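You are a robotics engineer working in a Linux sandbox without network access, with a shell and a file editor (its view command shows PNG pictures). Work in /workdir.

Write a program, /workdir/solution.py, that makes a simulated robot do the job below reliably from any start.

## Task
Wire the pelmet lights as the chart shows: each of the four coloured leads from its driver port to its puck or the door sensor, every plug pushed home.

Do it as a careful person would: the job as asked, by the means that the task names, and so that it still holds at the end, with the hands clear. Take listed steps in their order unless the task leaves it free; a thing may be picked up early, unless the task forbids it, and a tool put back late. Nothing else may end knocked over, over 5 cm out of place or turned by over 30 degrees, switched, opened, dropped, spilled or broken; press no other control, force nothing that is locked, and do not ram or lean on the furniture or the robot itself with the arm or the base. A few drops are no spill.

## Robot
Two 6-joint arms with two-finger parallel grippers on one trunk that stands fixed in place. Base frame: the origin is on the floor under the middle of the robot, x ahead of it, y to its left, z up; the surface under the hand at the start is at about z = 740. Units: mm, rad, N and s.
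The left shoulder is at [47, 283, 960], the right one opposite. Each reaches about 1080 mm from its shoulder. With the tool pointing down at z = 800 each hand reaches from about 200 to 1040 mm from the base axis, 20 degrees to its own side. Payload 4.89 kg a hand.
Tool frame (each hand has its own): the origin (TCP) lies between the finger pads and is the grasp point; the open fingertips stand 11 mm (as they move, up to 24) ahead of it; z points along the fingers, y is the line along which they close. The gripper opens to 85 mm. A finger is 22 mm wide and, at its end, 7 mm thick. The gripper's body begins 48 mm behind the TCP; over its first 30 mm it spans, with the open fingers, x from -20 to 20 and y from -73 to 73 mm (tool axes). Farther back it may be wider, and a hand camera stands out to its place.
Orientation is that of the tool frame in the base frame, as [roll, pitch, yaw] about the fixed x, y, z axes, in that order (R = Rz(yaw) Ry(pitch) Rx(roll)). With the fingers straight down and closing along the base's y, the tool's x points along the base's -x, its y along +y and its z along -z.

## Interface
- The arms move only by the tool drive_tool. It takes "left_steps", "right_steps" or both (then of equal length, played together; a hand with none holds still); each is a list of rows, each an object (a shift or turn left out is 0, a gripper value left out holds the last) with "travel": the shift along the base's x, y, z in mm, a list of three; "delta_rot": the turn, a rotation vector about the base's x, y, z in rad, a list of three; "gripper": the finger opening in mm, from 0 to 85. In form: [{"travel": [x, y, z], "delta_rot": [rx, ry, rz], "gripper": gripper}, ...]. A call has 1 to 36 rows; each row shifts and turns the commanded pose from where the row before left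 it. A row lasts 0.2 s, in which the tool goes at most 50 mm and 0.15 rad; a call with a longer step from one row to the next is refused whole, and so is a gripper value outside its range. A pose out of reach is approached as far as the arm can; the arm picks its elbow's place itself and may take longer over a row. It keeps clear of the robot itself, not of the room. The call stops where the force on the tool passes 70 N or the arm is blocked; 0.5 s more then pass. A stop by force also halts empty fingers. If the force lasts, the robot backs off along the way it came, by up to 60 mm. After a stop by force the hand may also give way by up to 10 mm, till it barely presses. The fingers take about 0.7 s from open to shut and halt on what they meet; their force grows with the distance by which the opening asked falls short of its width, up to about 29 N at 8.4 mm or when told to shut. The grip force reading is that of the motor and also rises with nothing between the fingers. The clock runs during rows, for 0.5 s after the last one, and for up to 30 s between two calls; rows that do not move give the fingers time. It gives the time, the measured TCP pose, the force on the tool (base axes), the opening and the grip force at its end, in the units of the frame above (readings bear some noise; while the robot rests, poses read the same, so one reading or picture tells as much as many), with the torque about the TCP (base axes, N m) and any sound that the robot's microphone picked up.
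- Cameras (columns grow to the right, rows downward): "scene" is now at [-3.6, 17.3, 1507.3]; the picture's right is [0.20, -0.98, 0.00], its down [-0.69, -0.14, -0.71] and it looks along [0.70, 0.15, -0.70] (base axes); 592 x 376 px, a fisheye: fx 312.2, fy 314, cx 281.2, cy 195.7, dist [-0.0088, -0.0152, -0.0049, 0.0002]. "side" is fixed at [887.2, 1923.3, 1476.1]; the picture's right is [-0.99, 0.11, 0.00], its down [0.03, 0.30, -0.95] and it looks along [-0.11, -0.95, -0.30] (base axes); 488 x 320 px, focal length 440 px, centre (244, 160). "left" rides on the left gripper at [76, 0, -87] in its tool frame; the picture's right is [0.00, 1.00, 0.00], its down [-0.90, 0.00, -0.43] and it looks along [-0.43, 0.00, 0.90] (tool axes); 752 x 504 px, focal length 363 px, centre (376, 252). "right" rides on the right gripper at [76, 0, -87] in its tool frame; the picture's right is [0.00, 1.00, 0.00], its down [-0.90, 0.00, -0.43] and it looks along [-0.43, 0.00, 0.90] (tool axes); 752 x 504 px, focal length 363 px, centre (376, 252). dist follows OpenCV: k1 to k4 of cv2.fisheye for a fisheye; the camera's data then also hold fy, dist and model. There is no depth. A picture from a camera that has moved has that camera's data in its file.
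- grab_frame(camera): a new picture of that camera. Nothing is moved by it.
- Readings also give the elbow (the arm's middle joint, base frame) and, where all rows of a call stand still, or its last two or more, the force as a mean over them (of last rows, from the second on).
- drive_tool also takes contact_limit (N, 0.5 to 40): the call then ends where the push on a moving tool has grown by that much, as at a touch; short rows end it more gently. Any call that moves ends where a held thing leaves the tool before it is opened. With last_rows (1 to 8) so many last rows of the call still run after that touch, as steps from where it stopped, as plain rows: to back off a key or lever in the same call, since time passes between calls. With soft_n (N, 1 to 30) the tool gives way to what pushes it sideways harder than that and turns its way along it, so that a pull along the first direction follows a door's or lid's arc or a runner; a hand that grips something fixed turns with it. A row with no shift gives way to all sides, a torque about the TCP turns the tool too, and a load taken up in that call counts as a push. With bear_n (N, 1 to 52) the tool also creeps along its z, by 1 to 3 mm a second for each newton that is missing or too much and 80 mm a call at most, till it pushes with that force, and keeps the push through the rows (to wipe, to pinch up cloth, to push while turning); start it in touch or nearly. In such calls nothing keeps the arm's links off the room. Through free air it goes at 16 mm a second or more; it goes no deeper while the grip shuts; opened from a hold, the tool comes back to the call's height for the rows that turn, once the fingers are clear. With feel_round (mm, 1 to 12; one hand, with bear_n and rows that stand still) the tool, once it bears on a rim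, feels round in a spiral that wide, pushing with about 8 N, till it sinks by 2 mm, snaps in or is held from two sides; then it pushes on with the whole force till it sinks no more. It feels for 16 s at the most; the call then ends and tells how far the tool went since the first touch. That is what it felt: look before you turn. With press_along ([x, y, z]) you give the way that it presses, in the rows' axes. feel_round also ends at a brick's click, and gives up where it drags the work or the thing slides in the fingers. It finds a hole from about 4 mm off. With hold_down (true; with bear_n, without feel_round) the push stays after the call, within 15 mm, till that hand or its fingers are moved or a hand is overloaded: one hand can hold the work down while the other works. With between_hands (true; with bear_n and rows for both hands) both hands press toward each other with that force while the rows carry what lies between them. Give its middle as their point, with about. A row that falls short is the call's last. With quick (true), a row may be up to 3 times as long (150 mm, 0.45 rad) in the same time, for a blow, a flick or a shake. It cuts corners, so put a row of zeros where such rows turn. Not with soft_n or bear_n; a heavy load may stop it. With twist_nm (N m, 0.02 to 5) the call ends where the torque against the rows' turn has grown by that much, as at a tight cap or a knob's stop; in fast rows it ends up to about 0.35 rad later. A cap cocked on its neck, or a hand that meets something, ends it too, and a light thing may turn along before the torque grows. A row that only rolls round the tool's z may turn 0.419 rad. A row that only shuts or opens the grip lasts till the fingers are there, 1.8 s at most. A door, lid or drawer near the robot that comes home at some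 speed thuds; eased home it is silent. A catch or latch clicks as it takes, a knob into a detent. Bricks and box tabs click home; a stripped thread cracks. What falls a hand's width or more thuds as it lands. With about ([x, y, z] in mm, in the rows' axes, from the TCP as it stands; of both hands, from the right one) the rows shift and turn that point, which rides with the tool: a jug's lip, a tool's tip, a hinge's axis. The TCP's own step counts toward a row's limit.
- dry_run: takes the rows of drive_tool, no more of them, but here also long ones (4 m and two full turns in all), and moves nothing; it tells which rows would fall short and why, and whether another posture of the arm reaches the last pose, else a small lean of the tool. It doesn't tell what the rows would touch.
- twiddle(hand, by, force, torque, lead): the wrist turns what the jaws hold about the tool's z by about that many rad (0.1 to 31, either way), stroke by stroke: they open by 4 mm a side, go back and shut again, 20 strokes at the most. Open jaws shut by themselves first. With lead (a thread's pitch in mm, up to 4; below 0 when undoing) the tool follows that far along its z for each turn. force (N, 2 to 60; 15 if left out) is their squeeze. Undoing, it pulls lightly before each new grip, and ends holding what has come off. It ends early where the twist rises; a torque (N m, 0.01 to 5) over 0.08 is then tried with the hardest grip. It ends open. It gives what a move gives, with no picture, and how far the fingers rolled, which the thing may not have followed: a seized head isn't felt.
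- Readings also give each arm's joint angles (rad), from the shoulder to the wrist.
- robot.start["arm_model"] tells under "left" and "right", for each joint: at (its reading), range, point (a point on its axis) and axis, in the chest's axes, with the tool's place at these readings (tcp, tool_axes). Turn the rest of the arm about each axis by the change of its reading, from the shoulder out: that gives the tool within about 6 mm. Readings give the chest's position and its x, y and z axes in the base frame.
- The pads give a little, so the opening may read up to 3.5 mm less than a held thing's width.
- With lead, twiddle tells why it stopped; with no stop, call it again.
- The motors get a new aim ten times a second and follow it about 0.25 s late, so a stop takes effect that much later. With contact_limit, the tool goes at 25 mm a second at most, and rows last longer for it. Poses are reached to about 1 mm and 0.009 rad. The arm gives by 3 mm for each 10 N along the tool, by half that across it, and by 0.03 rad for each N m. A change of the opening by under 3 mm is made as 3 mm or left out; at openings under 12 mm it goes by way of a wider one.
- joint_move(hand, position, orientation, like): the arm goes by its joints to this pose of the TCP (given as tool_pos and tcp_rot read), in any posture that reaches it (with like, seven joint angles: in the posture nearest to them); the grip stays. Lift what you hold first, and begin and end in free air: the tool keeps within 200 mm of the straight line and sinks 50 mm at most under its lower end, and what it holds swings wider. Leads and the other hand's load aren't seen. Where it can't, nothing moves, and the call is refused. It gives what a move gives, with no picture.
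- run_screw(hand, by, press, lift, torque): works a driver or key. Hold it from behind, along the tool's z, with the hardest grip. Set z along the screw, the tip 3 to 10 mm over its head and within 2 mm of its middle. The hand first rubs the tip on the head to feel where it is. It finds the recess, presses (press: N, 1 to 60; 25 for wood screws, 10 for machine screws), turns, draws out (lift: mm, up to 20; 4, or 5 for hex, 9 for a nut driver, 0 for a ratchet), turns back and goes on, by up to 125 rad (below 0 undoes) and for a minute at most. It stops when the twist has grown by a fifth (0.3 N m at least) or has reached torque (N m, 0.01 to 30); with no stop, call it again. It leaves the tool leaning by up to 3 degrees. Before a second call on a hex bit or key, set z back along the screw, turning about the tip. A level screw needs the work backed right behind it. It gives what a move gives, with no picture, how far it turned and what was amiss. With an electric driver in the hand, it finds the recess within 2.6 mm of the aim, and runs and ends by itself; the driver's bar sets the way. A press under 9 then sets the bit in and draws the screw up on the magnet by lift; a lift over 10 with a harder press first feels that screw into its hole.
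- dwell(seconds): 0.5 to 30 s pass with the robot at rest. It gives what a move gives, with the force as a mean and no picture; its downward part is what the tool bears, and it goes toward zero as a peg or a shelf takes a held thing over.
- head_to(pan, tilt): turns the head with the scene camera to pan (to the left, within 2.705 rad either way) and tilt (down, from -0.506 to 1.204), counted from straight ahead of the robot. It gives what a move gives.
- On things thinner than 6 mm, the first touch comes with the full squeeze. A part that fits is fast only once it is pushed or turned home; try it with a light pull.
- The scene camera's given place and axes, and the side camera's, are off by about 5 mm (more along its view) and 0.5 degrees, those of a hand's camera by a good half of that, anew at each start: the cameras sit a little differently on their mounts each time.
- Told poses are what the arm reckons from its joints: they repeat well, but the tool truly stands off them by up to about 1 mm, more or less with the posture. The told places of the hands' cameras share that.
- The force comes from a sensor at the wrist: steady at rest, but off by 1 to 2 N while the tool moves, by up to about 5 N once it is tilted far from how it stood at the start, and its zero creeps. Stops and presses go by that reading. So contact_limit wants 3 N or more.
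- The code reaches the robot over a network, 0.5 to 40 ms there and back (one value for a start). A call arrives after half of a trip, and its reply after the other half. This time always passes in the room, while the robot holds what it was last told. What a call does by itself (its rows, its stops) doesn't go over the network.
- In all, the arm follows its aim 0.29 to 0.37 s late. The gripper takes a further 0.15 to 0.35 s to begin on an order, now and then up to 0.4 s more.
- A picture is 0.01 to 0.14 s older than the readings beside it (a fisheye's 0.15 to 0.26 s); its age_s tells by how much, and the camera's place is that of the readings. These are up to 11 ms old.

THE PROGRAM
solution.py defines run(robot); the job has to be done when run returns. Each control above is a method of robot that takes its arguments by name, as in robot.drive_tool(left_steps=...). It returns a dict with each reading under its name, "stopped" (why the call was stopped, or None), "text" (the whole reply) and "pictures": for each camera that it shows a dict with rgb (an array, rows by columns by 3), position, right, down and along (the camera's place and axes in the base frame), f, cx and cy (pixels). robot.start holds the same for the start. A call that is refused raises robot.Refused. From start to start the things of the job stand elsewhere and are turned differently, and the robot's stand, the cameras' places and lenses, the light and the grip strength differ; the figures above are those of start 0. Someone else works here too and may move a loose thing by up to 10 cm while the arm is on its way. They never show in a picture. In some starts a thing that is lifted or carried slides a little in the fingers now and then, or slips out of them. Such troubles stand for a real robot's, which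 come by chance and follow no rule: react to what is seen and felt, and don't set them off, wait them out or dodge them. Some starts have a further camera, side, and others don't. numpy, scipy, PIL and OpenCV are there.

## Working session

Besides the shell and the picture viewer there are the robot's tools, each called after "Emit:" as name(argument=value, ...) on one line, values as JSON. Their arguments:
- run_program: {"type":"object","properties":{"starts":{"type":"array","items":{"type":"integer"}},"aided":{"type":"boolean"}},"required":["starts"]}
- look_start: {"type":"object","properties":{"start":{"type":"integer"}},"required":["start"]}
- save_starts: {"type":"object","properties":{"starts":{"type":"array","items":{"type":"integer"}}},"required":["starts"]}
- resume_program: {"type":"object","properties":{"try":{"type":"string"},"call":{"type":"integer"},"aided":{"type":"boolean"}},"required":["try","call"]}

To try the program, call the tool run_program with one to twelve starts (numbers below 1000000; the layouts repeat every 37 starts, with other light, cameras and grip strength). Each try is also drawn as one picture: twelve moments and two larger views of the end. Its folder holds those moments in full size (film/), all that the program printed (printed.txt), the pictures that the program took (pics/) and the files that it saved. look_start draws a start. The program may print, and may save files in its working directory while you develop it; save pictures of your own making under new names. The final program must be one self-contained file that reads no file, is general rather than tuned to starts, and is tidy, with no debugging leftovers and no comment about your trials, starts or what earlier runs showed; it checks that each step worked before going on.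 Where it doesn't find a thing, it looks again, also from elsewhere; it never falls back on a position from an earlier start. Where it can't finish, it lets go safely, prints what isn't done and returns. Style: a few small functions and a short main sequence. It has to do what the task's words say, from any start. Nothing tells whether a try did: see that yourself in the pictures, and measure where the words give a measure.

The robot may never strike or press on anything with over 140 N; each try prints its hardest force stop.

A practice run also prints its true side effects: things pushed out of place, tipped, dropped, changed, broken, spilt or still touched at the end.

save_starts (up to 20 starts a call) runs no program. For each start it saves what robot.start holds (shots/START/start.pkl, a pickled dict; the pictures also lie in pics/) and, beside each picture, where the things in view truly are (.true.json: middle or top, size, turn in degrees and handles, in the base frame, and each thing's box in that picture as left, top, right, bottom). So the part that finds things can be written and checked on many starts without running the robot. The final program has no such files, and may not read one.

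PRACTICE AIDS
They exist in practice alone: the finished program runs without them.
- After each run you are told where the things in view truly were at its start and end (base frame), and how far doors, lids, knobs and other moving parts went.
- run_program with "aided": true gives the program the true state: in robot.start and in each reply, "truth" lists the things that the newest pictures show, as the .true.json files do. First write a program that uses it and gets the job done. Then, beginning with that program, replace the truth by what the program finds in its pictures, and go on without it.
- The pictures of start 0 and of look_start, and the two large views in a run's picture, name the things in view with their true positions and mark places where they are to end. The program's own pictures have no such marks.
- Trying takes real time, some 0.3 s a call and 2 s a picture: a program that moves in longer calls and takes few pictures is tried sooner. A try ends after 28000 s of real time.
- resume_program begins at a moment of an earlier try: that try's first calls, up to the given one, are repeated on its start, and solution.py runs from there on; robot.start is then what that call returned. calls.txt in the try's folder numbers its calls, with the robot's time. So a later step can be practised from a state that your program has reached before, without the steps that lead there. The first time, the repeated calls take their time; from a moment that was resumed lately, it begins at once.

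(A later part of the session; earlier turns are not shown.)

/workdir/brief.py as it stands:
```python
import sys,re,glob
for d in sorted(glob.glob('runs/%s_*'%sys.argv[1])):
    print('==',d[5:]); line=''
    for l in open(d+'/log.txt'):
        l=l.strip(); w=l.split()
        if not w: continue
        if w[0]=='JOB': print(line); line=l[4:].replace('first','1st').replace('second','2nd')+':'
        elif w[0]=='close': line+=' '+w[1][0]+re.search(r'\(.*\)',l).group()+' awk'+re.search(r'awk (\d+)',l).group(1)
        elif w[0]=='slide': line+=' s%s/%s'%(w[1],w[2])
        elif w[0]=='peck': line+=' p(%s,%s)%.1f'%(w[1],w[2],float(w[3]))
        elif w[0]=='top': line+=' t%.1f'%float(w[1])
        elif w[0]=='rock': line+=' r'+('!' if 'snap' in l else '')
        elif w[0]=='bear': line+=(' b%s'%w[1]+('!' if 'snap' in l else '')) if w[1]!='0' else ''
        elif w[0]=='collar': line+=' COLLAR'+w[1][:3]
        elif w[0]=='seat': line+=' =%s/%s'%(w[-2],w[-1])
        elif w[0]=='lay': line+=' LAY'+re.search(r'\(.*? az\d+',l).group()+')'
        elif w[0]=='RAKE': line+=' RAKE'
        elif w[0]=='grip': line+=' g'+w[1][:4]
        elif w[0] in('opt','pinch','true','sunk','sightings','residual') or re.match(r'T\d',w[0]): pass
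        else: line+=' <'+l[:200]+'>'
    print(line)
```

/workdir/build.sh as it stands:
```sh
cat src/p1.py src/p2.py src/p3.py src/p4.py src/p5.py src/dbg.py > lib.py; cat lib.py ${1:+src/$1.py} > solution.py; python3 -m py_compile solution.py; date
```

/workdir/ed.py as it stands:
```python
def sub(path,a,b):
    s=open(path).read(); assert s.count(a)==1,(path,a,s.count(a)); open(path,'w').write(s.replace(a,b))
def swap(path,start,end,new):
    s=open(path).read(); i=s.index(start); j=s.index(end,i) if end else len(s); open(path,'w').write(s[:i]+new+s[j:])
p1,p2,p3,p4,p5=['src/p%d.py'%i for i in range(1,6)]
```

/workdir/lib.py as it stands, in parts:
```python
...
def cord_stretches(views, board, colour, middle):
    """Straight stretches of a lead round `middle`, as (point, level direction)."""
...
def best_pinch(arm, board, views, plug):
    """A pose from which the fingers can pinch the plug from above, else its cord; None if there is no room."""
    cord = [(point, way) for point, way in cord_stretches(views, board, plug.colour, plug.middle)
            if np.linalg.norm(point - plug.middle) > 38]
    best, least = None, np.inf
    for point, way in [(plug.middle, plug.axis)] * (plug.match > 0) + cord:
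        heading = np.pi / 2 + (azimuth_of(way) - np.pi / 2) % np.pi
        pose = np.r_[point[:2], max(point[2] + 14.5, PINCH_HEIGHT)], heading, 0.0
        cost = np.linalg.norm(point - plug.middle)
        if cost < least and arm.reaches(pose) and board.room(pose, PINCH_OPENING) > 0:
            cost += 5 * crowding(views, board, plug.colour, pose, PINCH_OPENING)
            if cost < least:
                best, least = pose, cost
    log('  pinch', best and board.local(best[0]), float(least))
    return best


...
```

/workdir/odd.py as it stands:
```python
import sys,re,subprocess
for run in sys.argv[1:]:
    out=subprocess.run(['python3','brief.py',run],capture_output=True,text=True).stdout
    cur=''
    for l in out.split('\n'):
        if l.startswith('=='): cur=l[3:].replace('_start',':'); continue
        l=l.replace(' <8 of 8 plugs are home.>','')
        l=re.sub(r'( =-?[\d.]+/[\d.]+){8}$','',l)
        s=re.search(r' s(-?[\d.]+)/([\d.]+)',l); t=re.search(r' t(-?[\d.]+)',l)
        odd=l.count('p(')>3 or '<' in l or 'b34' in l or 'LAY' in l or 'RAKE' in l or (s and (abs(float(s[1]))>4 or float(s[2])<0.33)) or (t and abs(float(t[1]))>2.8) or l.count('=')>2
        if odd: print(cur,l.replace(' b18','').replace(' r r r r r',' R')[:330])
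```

Emit:
run_program(starts=[159,161,167,169,173,177,180,182,186,150,204,217])

```text
start 159: the program crashed; ended at 247 s after 137 calls; force stops 0; side effects: none; picture: runs/030_start159/film.png
truly, at the start (base frame, mm): blue lighting lead middle [794.0, -278.0, 743.0]; blue lead plug middle [744.0, -116.0, 746.0], turned 22.0 degrees; blue lead plug middle [860.0, -430.0, 746.0], turned -157.0 degrees; green lighting lead middle [832.0, 179.0, 743.0]; green lead plug middle [834.0, 12.0, 746.0], turned -179.0 degrees; green lead plug middle [828.0, 344.0, 746.0], turned 1.0 degrees; black lighting lead middle [710.0, 119.0, 743.0]; black lead plug middle [712.0, -48.0, 746.0], turned -178.0 degrees; black lead plug middle [699.0, 284.0, 746.0], turned 2.0 degrees; red lighting lead middle [833.0, -346.0, 744.0]; red lead plug middle [808.0, -177.0, 746.0], turned 13.0 degrees; red lead plug middle [892.0, -504.0, 746.0], turned -162.0 degrees
truly, at the end (base frame, mm): blue lighting lead middle [794.0, -278.0, 743.0]; blue lead plug middle [744.0, -116.0, 746.0], turned 22.0 degrees; blue lead plug middle [860.0, -430.0, 746.0], turned -157.0 degrees; green lighting lead middle [832.0, 179.0, 743.0]; green lead plug middle [834.0, 12.0, 746.0], turned -179.0 degrees; green lead plug middle [828.0, 344.0, 746.0], turned 1.0 degrees; black lighting lead middle [930.0, -173.0, 844.0]; black lead plug middle [875.0, -230.0, 790.0], turned -177.0 degrees; black lead plug middle [903.0, -80.0, 800.0], turned -113.0 degrees; red lighting lead middle [833.0, -346.0, 744.0]; red lead plug middle [808.0, -177.0, 746.0], turned 13.0 degrees; red lead plug middle [892.0, -504.0, 746.0], turned -162.0 degrees; lighting chart middle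 [1178.0, -148.0, 873.0], turned -84.0 degrees
Traceback (most recent call last):
  File "solution.py", line 983, in run
    wire(arms, board)
    ~~~~^^^^^^^^^^^^^
  File "solution.py", line 946, in wire
    work_on(arms, job, pairs, tries[job.socket] - 1)
    ~~~~~~~^^^^^^^^^^^^^^^^^^^^^^^^^^^^^^^^^^^^^^^^^
  File "solution.py", line 880, in work_on
    pinch = best_pinch(arm, board, views, job.plug)
  File "solution.py", line 806, in best_pinch
    for point, way in [(plug.middle, plug.axis)] * (plug.match > 0) + cord:
                      ~~~~~~~~~~~~~~~~~~~~~~~~~~~^~~~~~~~~~~~~~~~~~
TypeError: can't multiply sequence by non-int of type 'numpy.bool'

start 161: the program crashed; ended at 90 s after 52 calls; force stops 0; side effects: none; picture: runs/030_start161/film.png
truly, at the start (base frame, mm): blue lighting lead middle [752.0, -256.0, 743.0]; blue lead plug middle [788.0, -94.0, 746.0], turned -14.0 degrees; blue lead plug middle [709.0, -417.0, 746.0], turned 166.0 degrees; green lighting lead middle [749.0, 258.0, 744.0]; green lead plug middle [753.0, 93.0, 746.0], turned 3.0 degrees; green lead plug middle [740.0, 423.0, 746.0], turned -178.0 degrees; black lighting lead middle [705.0, 340.0, 745.0]; black lead plug middle [721.0, 178.0, 746.0], turned -178.0 degrees; black lead plug middle [678.0, 501.0, 746.0], turned 6.0 degrees; red lighting lead middle [773.0, -189.0, 748.0]; red lead plug middle [789.0, -21.0, 746.0], turned -6.0 degrees; red lead plug middle [752.0, -356.0, 746.0], turned 174.0 degrees
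truly, at the end (base frame, mm): blue lighting lead middle [752.0, -256.0, 743.0]; blue lead plug middle [788.0, -94.0, 746.0], turned -14.0 degrees; blue lead plug middle [709.0, -417.0, 746.0], turned 166.0 degrees; green lighting lead middle [749.0, 258.0, 744.0]; green lead plug middle [753.0, 93.0, 746.0], turned 3.0 degrees; green lead plug middle [740.0, 423.0, 746.0], turned -178.0 degrees; black lighting lead middle [705.0, 340.0, 745.0]; black lead plug middle [721.0, 178.0, 746.0], turned -178.0 degrees; black lead plug middle [678.0, 501.0, 746.0], turned 6.0 degrees; red lighting lead middle [773.0, -189.0, 748.0]; red lead plug middle [789.0, -21.0, 746.0], turned -6.0 degrees; red lead plug middle [752.0, -356.0, 746.0], turned 174.0 degrees
Traceback (most recent call last):
  File "solution.py", line 983, in run
    wire(arms, board)
    ~~~~^^^^^^^^^^^^^
  File "solution.py", line 946, in wire
    work_on(arms, job, pairs, tries[job.socket] - 1)
    ~~~~~~~^^^^^^^^^^^^^^^^^^^^^^^^^^^^^^^^^^^^^^^^^
  File "solution.py", line 880, in work_on
    pinch = best_pinch(arm, board, views, job.plug)
  File "solution.py", line 806, in best_pinch
    for point, way in [(plug.middle, plug.axis)] * (plug.match > 0) + cord:
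                      ~~~~~~~~~~~~~~~~~~~~~~~~~~~^~~~~~~~~~~~~~~~~~
TypeError: can't multiply sequence by non-int of type 'numpy.bool'

start 167: the program crashed; ended at 275 s after 158 calls; force stops 0; side effects: none; picture: runs/030_start167/film.png
truly, at the start (base frame, mm): blue lighting lead middle [765.0, -315.0, 743.0]; blue lead plug middle [785.0, -148.0, 746.0], turned 2.0 degrees; blue lead plug middle [798.0, -480.0, 746.0], turned -178.0 degrees; green lighting lead middle [776.0, 242.0, 743.0]; green lead plug middle [746.0, 77.0, 746.0], turned 164.0 degrees; green lead plug middle [837.0, 397.0, 746.0], turned -16.0 degrees; black lighting lead middle [682.0, 122.0, 743.0]; black lead plug middle [691.0, -44.0, 746.0], turned -175.0 degrees; black lead plug middle [665.0, 287.0, 746.0], turned 4.0 degrees; red lighting lead middle [760.0, -166.0, 743.0]; red lead plug middle [762.0, 3.0, 746.0], turned -2.0 degrees; red lead plug middle [751.0, -334.0, 746.0], turned 179.0 degrees
truly, at the end (base frame, mm): blue lighting lead middle [765.0, -315.0, 743.0]; blue lead plug middle [785.0, -148.0, 746.0], turned 2.0 degrees; blue lead plug middle [798.0, -480.0, 746.0], turned -178.0 degrees; green lighting lead middle [873.0, 70.0, 850.0]; green lead plug middle [852.0, 9.0, 800.0], turned 169.0 degrees; green lead plug middle [824.0, 160.0, 790.0], turned 2.0 degrees; black lighting lead middle [685.0, 121.0, 743.0]; black lead plug middle [704.0, -46.0, 746.0], turned -170.0 degrees; black lead plug middle [665.0, 287.0, 746.0], turned 4.0 degrees; red lighting lead middle [760.0, -166.0, 743.0]; red lead plug middle [762.0, 3.0, 746.0], turned -2.0 degrees; red lead plug middle [751.0, -334.0, 746.0], turned 179.0 degrees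; lighting chart middle [1066.0, -125.0, 873.0], turned -81.0 degrees
Traceback (most recent call last):
  File "solution.py", line 983, in run
    wire(arms, board)
    ~~~~^^^^^^^^^^^^^
  File "solution.py", line 946, in wire
    work_on(arms, job, pairs, tries[job.socket] - 1)
    ~~~~~~~^^^^^^^^^^^^^^^^^^^^^^^^^^^^^^^^^^^^^^^^^
  File "solution.py", line 880, in work_on
    pinch = best_pinch(arm, board, views, job.plug)
  File "solution.py", line 806, in best_pinch
    for point, way in [(plug.middle, plug.axis)] * (plug.match > 0) + cord:
                      ~~~~~~~~~~~~~~~~~~~~~~~~~~~^~~~~~~~~~~~~~~~~~
TypeError: can't multiply sequence by non-int of type 'numpy.bool'

start 169: the program ran to its end; ended at 700 s after 394 calls; force stops 0; side effects: none; picture: runs/030_start169/film.png
truly, at the start (base frame, mm): blue lighting lead middle [612.0, -169.0, 743.0]; blue lead plug middle [606.0, -2.0, 746.0], turned 1.0 degrees; blue lead plug middle [611.0, -335.0, 746.0], turned -179.0 degrees; green lighting lead middle [707.0, 249.0, 743.0]; green lead plug middle [707.0, 82.0, 746.0], turned -179.0 degrees; green lead plug middle [699.0, 414.0, 746.0], turned 1.0 degrees; black lighting lead middle [736.0, 304.0, 744.0]; black lead plug middle [742.0, 137.0, 746.0], turned 180.0 degrees; black lead plug middle [740.0, 469.0, 746.0], turned 0.0 degrees; red lighting lead middle [693.0, -141.0, 743.0]; red lead plug middle [672.0, 26.0, 746.0], turned 6.0 degrees; red lead plug middle [705.0, -309.0, 746.0], turned -174.0 degrees
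truly, at the end (base frame, mm): blue lighting lead middle [817.0, 204.0, 835.0]; blue lead plug middle [803.0, 100.0, 800.0], turned 174.0 degrees; green lighting lead middle [822.0, 156.0, 841.0]; green lead plug middle [803.0, 60.0, 801.0], turned -32.0 degrees; green lead plug middle [774.0, 210.0, 791.0], turned 4.0 degrees; black lighting lead middle [829.0, -45.0, 838.0]; black lead plug middle [774.0, -130.0, 790.0], turned -97.0 degrees; black lead plug middle [803.0, 20.0, 800.0], turned 9.0 degrees; red lighting lead middle [813.0, -123.0, 836.0]; red lead plug middle [803.0, -20.0, 799.0], turned -2.0 degrees; red lead plug middle [774.0, -240.0, 788.0], turned -35.0 degrees
8 of 8 plugs are home.

start 173: the program crashed; ended at 511 s after 303 calls; force stops 0; side effects: none; picture: runs/030_start173/film.png
truly, at the start (base frame, mm): blue lighting lead middle [812.0, -433.0, 743.0]; blue lead plug middle [833.0, -269.0, 746.0], turned -6.0 degrees; blue lead plug middle [780.0, -596.0, 746.0], turned 171.0 degrees; green lighting lead middle [812.0, 73.0, 744.0]; green lead plug middle [783.0, -91.0, 746.0], turned -9.0 degrees; green lead plug middle [830.0, 236.0, 746.0], turned 175.0 degrees; black lighting lead middle [772.0, 108.0, 744.0]; black lead plug middle [829.0, -47.0, 747.0], turned -139.0 degrees; black lead plug middle [708.0, 259.0, 746.0], turned 20.0 degrees; red lighting lead middle [802.0, -336.0, 744.0]; red lead plug middle [799.0, -166.0, 746.0], turned 0.0 degrees; red lead plug middle [797.0, -505.0, 747.0], turned -157.0 degrees
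truly, at the end (base frame, mm): blue lighting lead middle [913.0, 50.0, 830.0]; blue lead plug middle [875.0, 170.0, 790.0], turned -165.0 degrees; blue lead plug middle [904.0, -50.0, 800.0], turned 179.0 degrees; green lighting lead middle [728.0, 193.0, 743.0]; green lead plug middle [728.0, 43.0, 746.0], turned -157.0 degrees; green lead plug middle [834.0, 295.0, 746.0], turned -69.0 degrees; black lighting lead middle [920.0, -197.0, 852.0]; red lighting lead middle [916.0, -276.0, 839.0]; red lead plug middle [874.0, -390.0, 788.0], turned -48.0 degrees
Traceback (most recent call last):
  File "solution.py", line 983, in run
    wire(arms, board)
    ~~~~^^^^^^^^^^^^^
  File "solution.py", line 946, in wire
    work_on(arms, job, pairs, tries[job.socket] - 1)
    ~~~~~~~^^^^^^^^^^^^^^^^^^^^^^^^^^^^^^^^^^^^^^^^^
  File "solution.py", line 880, in work_on
    pinch = best_pinch(arm, board, views, job.plug)
  File "solution.py", line 806, in best_pinch
    for point, way in [(plug.middle, plug.axis)] * (plug.match > 0) + cord:
                      ~~~~~~~~~~~~~~~~~~~~~~~~~~~^~~~~~~~~~~~~~~~~~
TypeError: can't multiply sequence by non-int of type 'numpy.bool'

start 177: the program ran to its end; ended at 673 s after 419 calls; force stops 0; side effects: none; picture: runs/030_start177/film.png
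truly, at the start (base frame, mm): blue lighting lead middle [584.0, -231.0, 743.0]; blue lead plug middle [569.0, -65.0, 746.0], turned 4.0 degrees; blue lead plug middle [590.0, -397.0, 746.0], turned -176.0 degrees; green lighting lead middle [652.0, 171.0, 743.0]; green lead plug middle [629.0, 6.0, 746.0], turned 174.0 degrees; green lead plug middle [659.0, 338.0, 746.0], turned -5.0 degrees; black lighting lead middle [639.0, 253.0, 744.0]; black lead plug middle [638.0, 86.0, 746.0], turned 176.0 degrees; black lead plug middle [662.0, 418.0, 746.0], turned -4.0 degrees; red lighting lead middle [698.0, -358.0, 743.0]; red lead plug middle [677.0, -190.0, 746.0], turned 10.0 degrees; red lead plug middle [732.0, -523.0, 746.0], turned -171.0 degrees; lighting chart middle [997.0, 47.0, 873.0], turned -75.0 degrees
truly, at the end (base frame, mm): blue lighting lead middle [764.0, 122.0, 838.0]; blue lead plug middle [753.0, 0.0, 801.0], turned -57.0 degrees; green lighting lead middle [777.0, 20.0, 833.0]; green lead plug middle [753.0, -40.0, 800.0], turned -180.0 degrees; green lead plug middle [724.0, 110.0, 790.0], turned -142.0 degrees; black lighting lead middle [729.0, -164.0, 833.0]; black lead plug middle [725.0, -230.0, 790.0], turned -168.0 degrees; black lead plug middle [752.0, -80.0, 801.0], turned 3.0 degrees; red lighting lead middle [763.0, -237.0, 846.0]; red lead plug middle [753.0, -120.0, 798.0], turned -54.0 degrees; red lead plug middle [724.0, -340.0, 788.0], turned 175.0 degrees
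8 of 8 plugs are home.

start 180: the program crashed; ended at 402 s after 227 calls; force stops 0; side effects: none; picture: runs/030_start180/film.png
truly, at the start (base frame, mm): blue lighting lead middle [670.0, -371.0, 748.0]; blue lead plug middle [611.0, -214.0, 746.0], turned 20.0 degrees; blue lead plug middle [722.0, -527.0, 746.0], turned -160.0 degrees; green lighting lead middle [679.0, 131.0, 743.0]; green lead plug middle [657.0, -34.0, 746.0], turned 168.0 degrees; green lead plug middle [725.0, 291.0, 746.0], turned -12.0 degrees; black lighting lead middle [616.0, 151.0, 743.0]; black lead plug middle [602.0, -16.0, 746.0], turned 177.0 degrees; black lead plug middle [622.0, 316.0, 746.0], turned -3.0 degrees; red lighting lead middle [686.0, -255.0, 743.0]; red lead plug middle [695.0, -85.0, 746.0], turned -4.0 degrees; red lead plug middle [671.0, -422.0, 746.0], turned 175.0 degrees
truly, at the end (base frame, mm): blue lighting lead middle [670.0, -371.0, 748.0]; blue lead plug middle [611.0, -214.0, 746.0], turned 20.0 degrees; blue lead plug middle [722.0, -527.0, 746.0], turned -160.0 degrees; green lighting lead middle [777.0, -23.0, 851.0]; green lead plug middle [753.0, -89.0, 800.0], turned 176.0 degrees; green lead plug middle [724.0, 60.0, 790.0], turned 3.0 degrees; black lighting lead middle [777.0, -227.0, 840.0]; black lead plug middle [724.0, -280.0, 791.0], turned 175.0 degrees; black lead plug middle [754.0, -130.0, 800.0], turned -124.0 degrees; red lighting lead middle [686.0, -255.0, 743.0]; red lead plug middle [695.0, -85.0, 746.0], turned -4.0 degrees; red lead plug middle [671.0, -422.0, 746.0], turned 175.0 degrees
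Traceback (most recent call last):
  File "solution.py", line 983, in run
    wire(arms, board)
    ~~~~^^^^^^^^^^^^^
  File "solution.py", line 946, in wire
    work_on(arms, job, pairs, tries[job.socket] - 1)
    ~~~~~~~^^^^^^^^^^^^^^^^^^^^^^^^^^^^^^^^^^^^^^^^^
  File "solution.py", line 880, in work_on
    pinch = best_pinch(arm, board, views, job.plug)
  File "solution.py", line 806, in best_pinch
    for point, way in [(plug.middle, plug.axis)] * (plug.match > 0) + cord:
                      ~~~~~~~~~~~~~~~~~~~~~~~~~~~^~~~~~~~~~~~~~~~~~
TypeError: can't multiply sequence by non-int of type 'numpy.bool'

start 182: the program ran to its end; ended at 781 s after 461 calls; force stops 0; side effects: none; picture: runs/030_start182/film.png
truly, at the start (base frame, mm): blue lighting lead middle [708.0, -202.0, 743.0]; blue lead plug middle [702.0, -36.0, 746.0], turned 1.0 degrees; blue lead plug middle [707.0, -369.0, 746.0], turned -179.0 degrees; green lighting lead middle [764.0, 214.0, 743.0]; green lead plug middle [753.0, 47.0, 746.0], turned 177.0 degrees; green lead plug middle [768.0, 379.0, 746.0], turned -2.0 degrees; black lighting lead middle [793.0, 347.0, 746.0]; black lead plug middle [795.0, 180.0, 746.0], turned 178.0 degrees; black lead plug middle [808.0, 512.0, 746.0], turned 175.0 degrees; red lighting lead middle [769.0, -162.0, 743.0]; red lead plug middle [788.0, 6.0, 746.0], turned -8.0 degrees; red lead plug middle [741.0, -328.0, 746.0], turned 172.0 degrees
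truly, at the end (base frame, mm): blue lighting lead middle [863.0, 201.0, 832.0]; blue lead plug middle [853.0, 100.0, 801.0], turned 177.0 degrees; green lighting lead middle [855.0, 122.0, 828.0]; green lead plug middle [853.0, 60.0, 800.0], turned -179.0 degrees; green lead plug middle [825.0, 210.0, 790.0], turned -126.0 degrees; black lighting lead middle [872.0, -50.0, 849.0]; black lead plug middle [824.0, -130.0, 790.0], turned -112.0 degrees; black lead plug middle [853.0, 20.0, 800.0], turned -3.0 degrees; red lighting lead middle [861.0, -144.0, 838.0]; red lead plug middle [853.0, -20.0, 798.0], turned -164.0 degrees; red lead plug middle [824.0, -240.0, 788.0], turned 173.0 degrees
8 of 8 plugs are home.

start 186: the program ran to its end; ended at 700 s after 433 calls; force stops 0; side effects: none; picture: runs/030_start186/film.png
truly, at the start (base frame, mm): blue lighting lead middle [643.0, -238.0, 743.0]; blue lead plug middle [588.0, -82.0, 746.0], turned 18.0 degrees; blue lead plug middle [691.0, -398.0, 746.0], turned -162.0 degrees; green lighting lead middle [660.0, 209.0, 743.0]; green lead plug middle [674.0, 43.0, 746.0], turned -174.0 degrees; green lead plug middle [637.0, 373.0, 746.0], turned 6.0 degrees; black lighting lead middle [607.0, 117.0, 743.0]; black lead plug middle [653.0, -43.0, 746.0], turned -163.0 degrees; black lead plug middle [554.0, 274.0, 746.0], turned 17.0 degrees; red lighting lead middle [675.0, -315.0, 747.0]; red lead plug middle [672.0, -146.0, 746.0], turned -1.0 degrees; red lead plug middle [668.0, -483.0, 746.0], turned 179.0 degrees
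truly, at the end (base frame, mm): blue lighting lead middle [763.0, 124.0, 833.0]; blue lead plug middle [753.0, 0.0, 800.0], turned -29.0 degrees; green lighting lead middle [782.0, 23.0, 833.0]; green lead plug middle [754.0, -40.0, 800.0], turned 178.0 degrees; green lead plug middle [725.0, 110.0, 791.0], turned -132.0 degrees; black lighting lead middle [771.0, -158.0, 852.0]; black lead plug middle [725.0, -231.0, 790.0], turned -169.0 degrees; black lead plug middle [753.0, -81.0, 801.0], turned -80.0 degrees; red lighting lead middle [768.0, -227.0, 839.0]; red lead plug middle [753.0, -120.0, 799.0], turned 10.0 degrees; red lead plug middle [724.0, -340.0, 788.0], turned -52.0 degrees
8 of 8 plugs are home.

start 150: the program crashed; ended at 508 s after 313 calls; force stops 0; side effects: none; picture: runs/030_start150/film.png
truly, at the start (base frame, mm): blue lighting lead middle [733.0, -220.0, 743.0]; blue lead plug middle [745.0, -54.0, 746.0], turned -2.0 degrees; blue lead plug middle [727.0, -386.0, 746.0], turned 177.0 degrees; green lighting lead middle [722.0, 157.0, 743.0]; green lead plug middle [707.0, -9.0, 746.0], turned 176.0 degrees; green lead plug middle [729.0, 322.0, 746.0], turned -4.0 degrees; black lighting lead middle [617.0, 57.0, 743.0]; black lead plug middle [612.0, -109.0, 746.0], turned 180.0 degrees; black lead plug middle [614.0, 223.0, 746.0], turned 0.0 degrees; red lighting lead middle [686.0, -254.0, 743.0]; red lead plug middle [712.0, -87.0, 746.0], turned -10.0 degrees; red lead plug middle [653.0, -419.0, 746.0], turned 170.0 degrees
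truly, at the end (base frame, mm): blue lighting lead middle [733.0, -220.0, 743.0]; blue lead plug middle [745.0, -54.0, 746.0], turned -2.0 degrees; blue lead plug middle [727.0, -385.0, 746.0], turned 177.0 degrees; green lighting lead middle [830.0, 24.0, 834.0]; green lead plug middle [803.0, -40.0, 800.0], turned -178.0 degrees; green lead plug middle [774.0, 110.0, 790.0], turned -134.0 degrees; black lighting lead middle [808.0, -137.0, 819.0]; black lead plug middle [775.0, -230.0, 790.0], turned -58.0 degrees; black lead plug middle [804.0, -80.0, 800.0], turned 7.0 degrees; red lighting lead middle [812.0, -243.0, 840.0]; red lead plug middle [803.0, -120.0, 799.0], turned -168.0 degrees; red lead plug middle [774.0, -340.0, 789.0], turned -175.0 degrees; lighting chart middle [1059.0, 73.0, 873.0], turned -85.0 degrees
Traceback (most recent call last):
  File "solution.py", line 983, in run
    wire(arms, board)
    ~~~~^^^^^^^^^^^^^
  File "solution.py", line 946, in wire
    work_on(arms, job, pairs, tries[job.socket] - 1)
    ~~~~~~~^^^^^^^^^^^^^^^^^^^^^^^^^^^^^^^^^^^^^^^^^
  File "solution.py", line 880, in work_on
    pinch = best_pinch(arm, board, views, job.plug)
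  File "solution.py", line 806, in best_pinch
    for point, way in [(plug.middle, plug.axis)] * (plug.match > 0) + cord:
                      ~~~~~~~~~~~~~~~~~~~~~~~~~~~^~~~~~~~~~~~~~~~~~
TypeError: can't multiply sequence by non-int of type 'numpy.bool'

start 204: the program crashed; ended at 165 s after 93 calls; force stops 0; side effects: none; picture: runs/030_start204/film.png
truly, at the start (base frame, mm): blue lighting lead middle [765.0, -315.0, 743.0]; blue lead plug middle [785.0, -148.0, 746.0], turned 2.0 degrees; blue lead plug middle [798.0, -480.0, 746.0], turned -178.0 degrees; green lighting lead middle [776.0, 242.0, 743.0]; green lead plug middle [746.0, 77.0, 746.0], turned 164.0 degrees; green lead plug middle [837.0, 397.0, 746.0], turned -16.0 degrees; black lighting lead middle [682.0, 122.0, 743.0]; black lead plug middle [691.0, -44.0, 746.0], turned -175.0 degrees; black lead plug middle [665.0, 287.0, 746.0], turned 4.0 degrees; red lighting lead middle [760.0, -166.0, 743.0]; red lead plug middle [762.0, 3.0, 746.0], turned -2.0 degrees; red lead plug middle [751.0, -334.0, 746.0], turned 179.0 degrees
truly, at the end (base frame, mm): blue lighting lead middle [765.0, -315.0, 743.0]; blue lead plug middle [785.0, -148.0, 746.0], turned 2.0 degrees; green lighting lead middle [786.0, 62.0, 776.0]; green lead plug middle [661.0, -35.0, 748.0], turned 139.0 degrees; green lead plug middle [824.0, 160.0, 790.0], turned 2.0 degrees; black lighting lead middle [683.0, 122.0, 743.0]; black lead plug middle [693.0, -45.0, 746.0], turned 1.0 degrees; black lead plug middle [665.0, 287.0, 746.0], turned 4.0 degrees; red lighting lead middle [760.0, -166.0, 743.0]; red lead plug middle [762.0, 3.0, 746.0], turned -2.0 degrees; red lead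 plug middle [751.0, -334.0, 746.0], turned 179.0 degrees; lighting chart middle [1066.0, -125.0, 873.0], turned -81.0 degrees
Traceback (most recent call last):
  File "solution.py", line 983, in run
    wire(arms, board)
    ~~~~^^^^^^^^^^^^^
  File "solution.py", line 946, in wire
    work_on(arms, job, pairs, tries[job.socket] - 1)
    ~~~~~~~^^^^^^^^^^^^^^^^^^^^^^^^^^^^^^^^^^^^^^^^^
  File "solution.py", line 880, in work_on
    pinch = best_pinch(arm, board, views, job.plug)
  File "solution.py", line 806, in best_pinch
    for point, way in [(plug.middle, plug.axis)] * (plug.match > 0) + cord:
                      ~~~~~~~~~~~~~~~~~~~~~~~~~~~^~~~~~~~~~~~~~~~~~
TypeError: can't multiply sequence by non-int of type 'numpy.bool'

start 217: the program crashed; ended at 393 s after 228 calls; force stops 0; side effects: none; picture: runs/030_start217/film.png
truly, at the start (base frame, mm): blue lighting lead middle [670.0, -371.0, 748.0]; blue lead plug middle [611.0, -214.0, 746.0], turned 20.0 degrees; blue lead plug middle [722.0, -528.0, 746.0], turned -160.0 degrees; green lighting lead middle [680.0, 131.0, 743.0]; green lead plug middle [657.0, -34.0, 746.0], turned 168.0 degrees; green lead plug middle [725.0, 291.0, 746.0], turned -12.0 degrees; black lighting lead middle [616.0, 150.0, 743.0]; black lead plug middle [602.0, -16.0, 746.0], turned 177.0 degrees; black lead plug middle [622.0, 316.0, 746.0], turned -3.0 degrees; red lighting lead middle [686.0, -255.0, 743.0]; red lead plug middle [695.0, -86.0, 746.0], turned -4.0 degrees; red lead plug middle [671.0, -422.0, 746.0], turned 175.0 degrees
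truly, at the end (base frame, mm): blue lighting lead middle [670.0, -371.0, 748.0]; blue lead plug middle [611.0, -214.0, 746.0], turned 20.0 degrees; blue lead plug middle [722.0, -528.0, 746.0], turned -160.0 degrees; green lighting lead middle [778.0, -26.0, 851.0]; green lead plug middle [754.0, -90.0, 800.0], turned 173.0 degrees; green lead plug middle [724.0, 60.0, 790.0], turned 0.0 degrees; black lighting lead middle [778.0, -227.0, 839.0]; black lead plug middle [724.0, -280.0, 790.0], turned -179.0 degrees; black lead plug middle [753.0, -130.0, 800.0], turned -126.0 degrees; red lighting lead middle [686.0, -255.0, 743.0]; red lead plug middle [695.0, -86.0, 746.0], turned -4.0 degrees; red lead plug middle [671.0, -422.0, 746.0], turned 175.0 degrees
Traceback (most recent call last):
  File "solution.py", line 983, in run
    wire(arms, board)
    ~~~~^^^^^^^^^^^^^
  File "solution.py", line 946, in wire
    work_on(arms, job, pairs, tries[job.socket] - 1)
    ~~~~~~~^^^^^^^^^^^^^^^^^^^^^^^^^^^^^^^^^^^^^^^^^
  File "solution.py", line 880, in work_on
    pinch = best_pinch(arm, board, views, job.plug)
  File "solution.py", line 806, in best_pinch
    for point, way in [(plug.middle, plug.axis)] * (plug.match > 0) + cord:
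                      ~~~~~~~~~~~~~~~~~~~~~~~~~~~^~~~~~~~~~~~~~~~~~
TypeError: can't multiply sequence by non-int of type 'numpy.bool'
```

```bash
cd /workdir; python3 - <<'E'
from ed import *
sub(p5,"""    cord = [(point, way) for point, way in cord_stretches(views, board, plug.colour, plug.middle)
            if np.linalg.norm(point - plug.middle) > 38]
    best, least = None, np.inf
    for point, way in [(plug.middle, plug.axis)] * (plug.match > 0) + cord:
""","""    places = [(plug.middle, plug.axis)] if plug.match > 0 else []
    places += [(point, way) for point, way in cord_stretches(views, board, plug.colour, plug.middle)
               if np.linalg.norm(point - plug.middle) > 38]
    best, least = None, np.inf
    for point, way in places:
""")
E
sh build.sh; python3 odd.py 030; python3 drag.py 030; python3 -c "import pyflakes" 
```

```text
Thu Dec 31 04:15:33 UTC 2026
030:177 red door sensor 1st: r(9.4,-460.7,6.1 az280 p0 m0.88) awk0 g12.4 t-3.2 p(0,0)-5.3 R =2.50/0.95 COLLAR5.9 b24! =0.50/0.92
030:177 black puck 3 2nd: r(-115.5,-222.9,6.1 az222 p0 m0.75) awk0 g11.9 t-2.0 p(0,0)0.0 p(2,0)0.0 p(-2,0)0.0 p(4,0)-0.2 p(-4,0)0.1 p(6,0)-3.2 r! =0.75/0.87
030:182 black puck 3 2nd: r(-91.3,-216.2,5.7 az239 p0 m0.90) awk0 g12.6 t-3.0 p(0,0)-3.4! =-0.75/0.91
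29 [(5, 4), (20, 1), (50, 1), (100, 1), (200, 0)]
143 030:173 4 black (-45.8, 63.0) green 287Traceback (most recent call last):
  File "<string>", line 1, in <module>
    import pyflakes
ModuleNotFoundError: No module named 'pyflakes'
```

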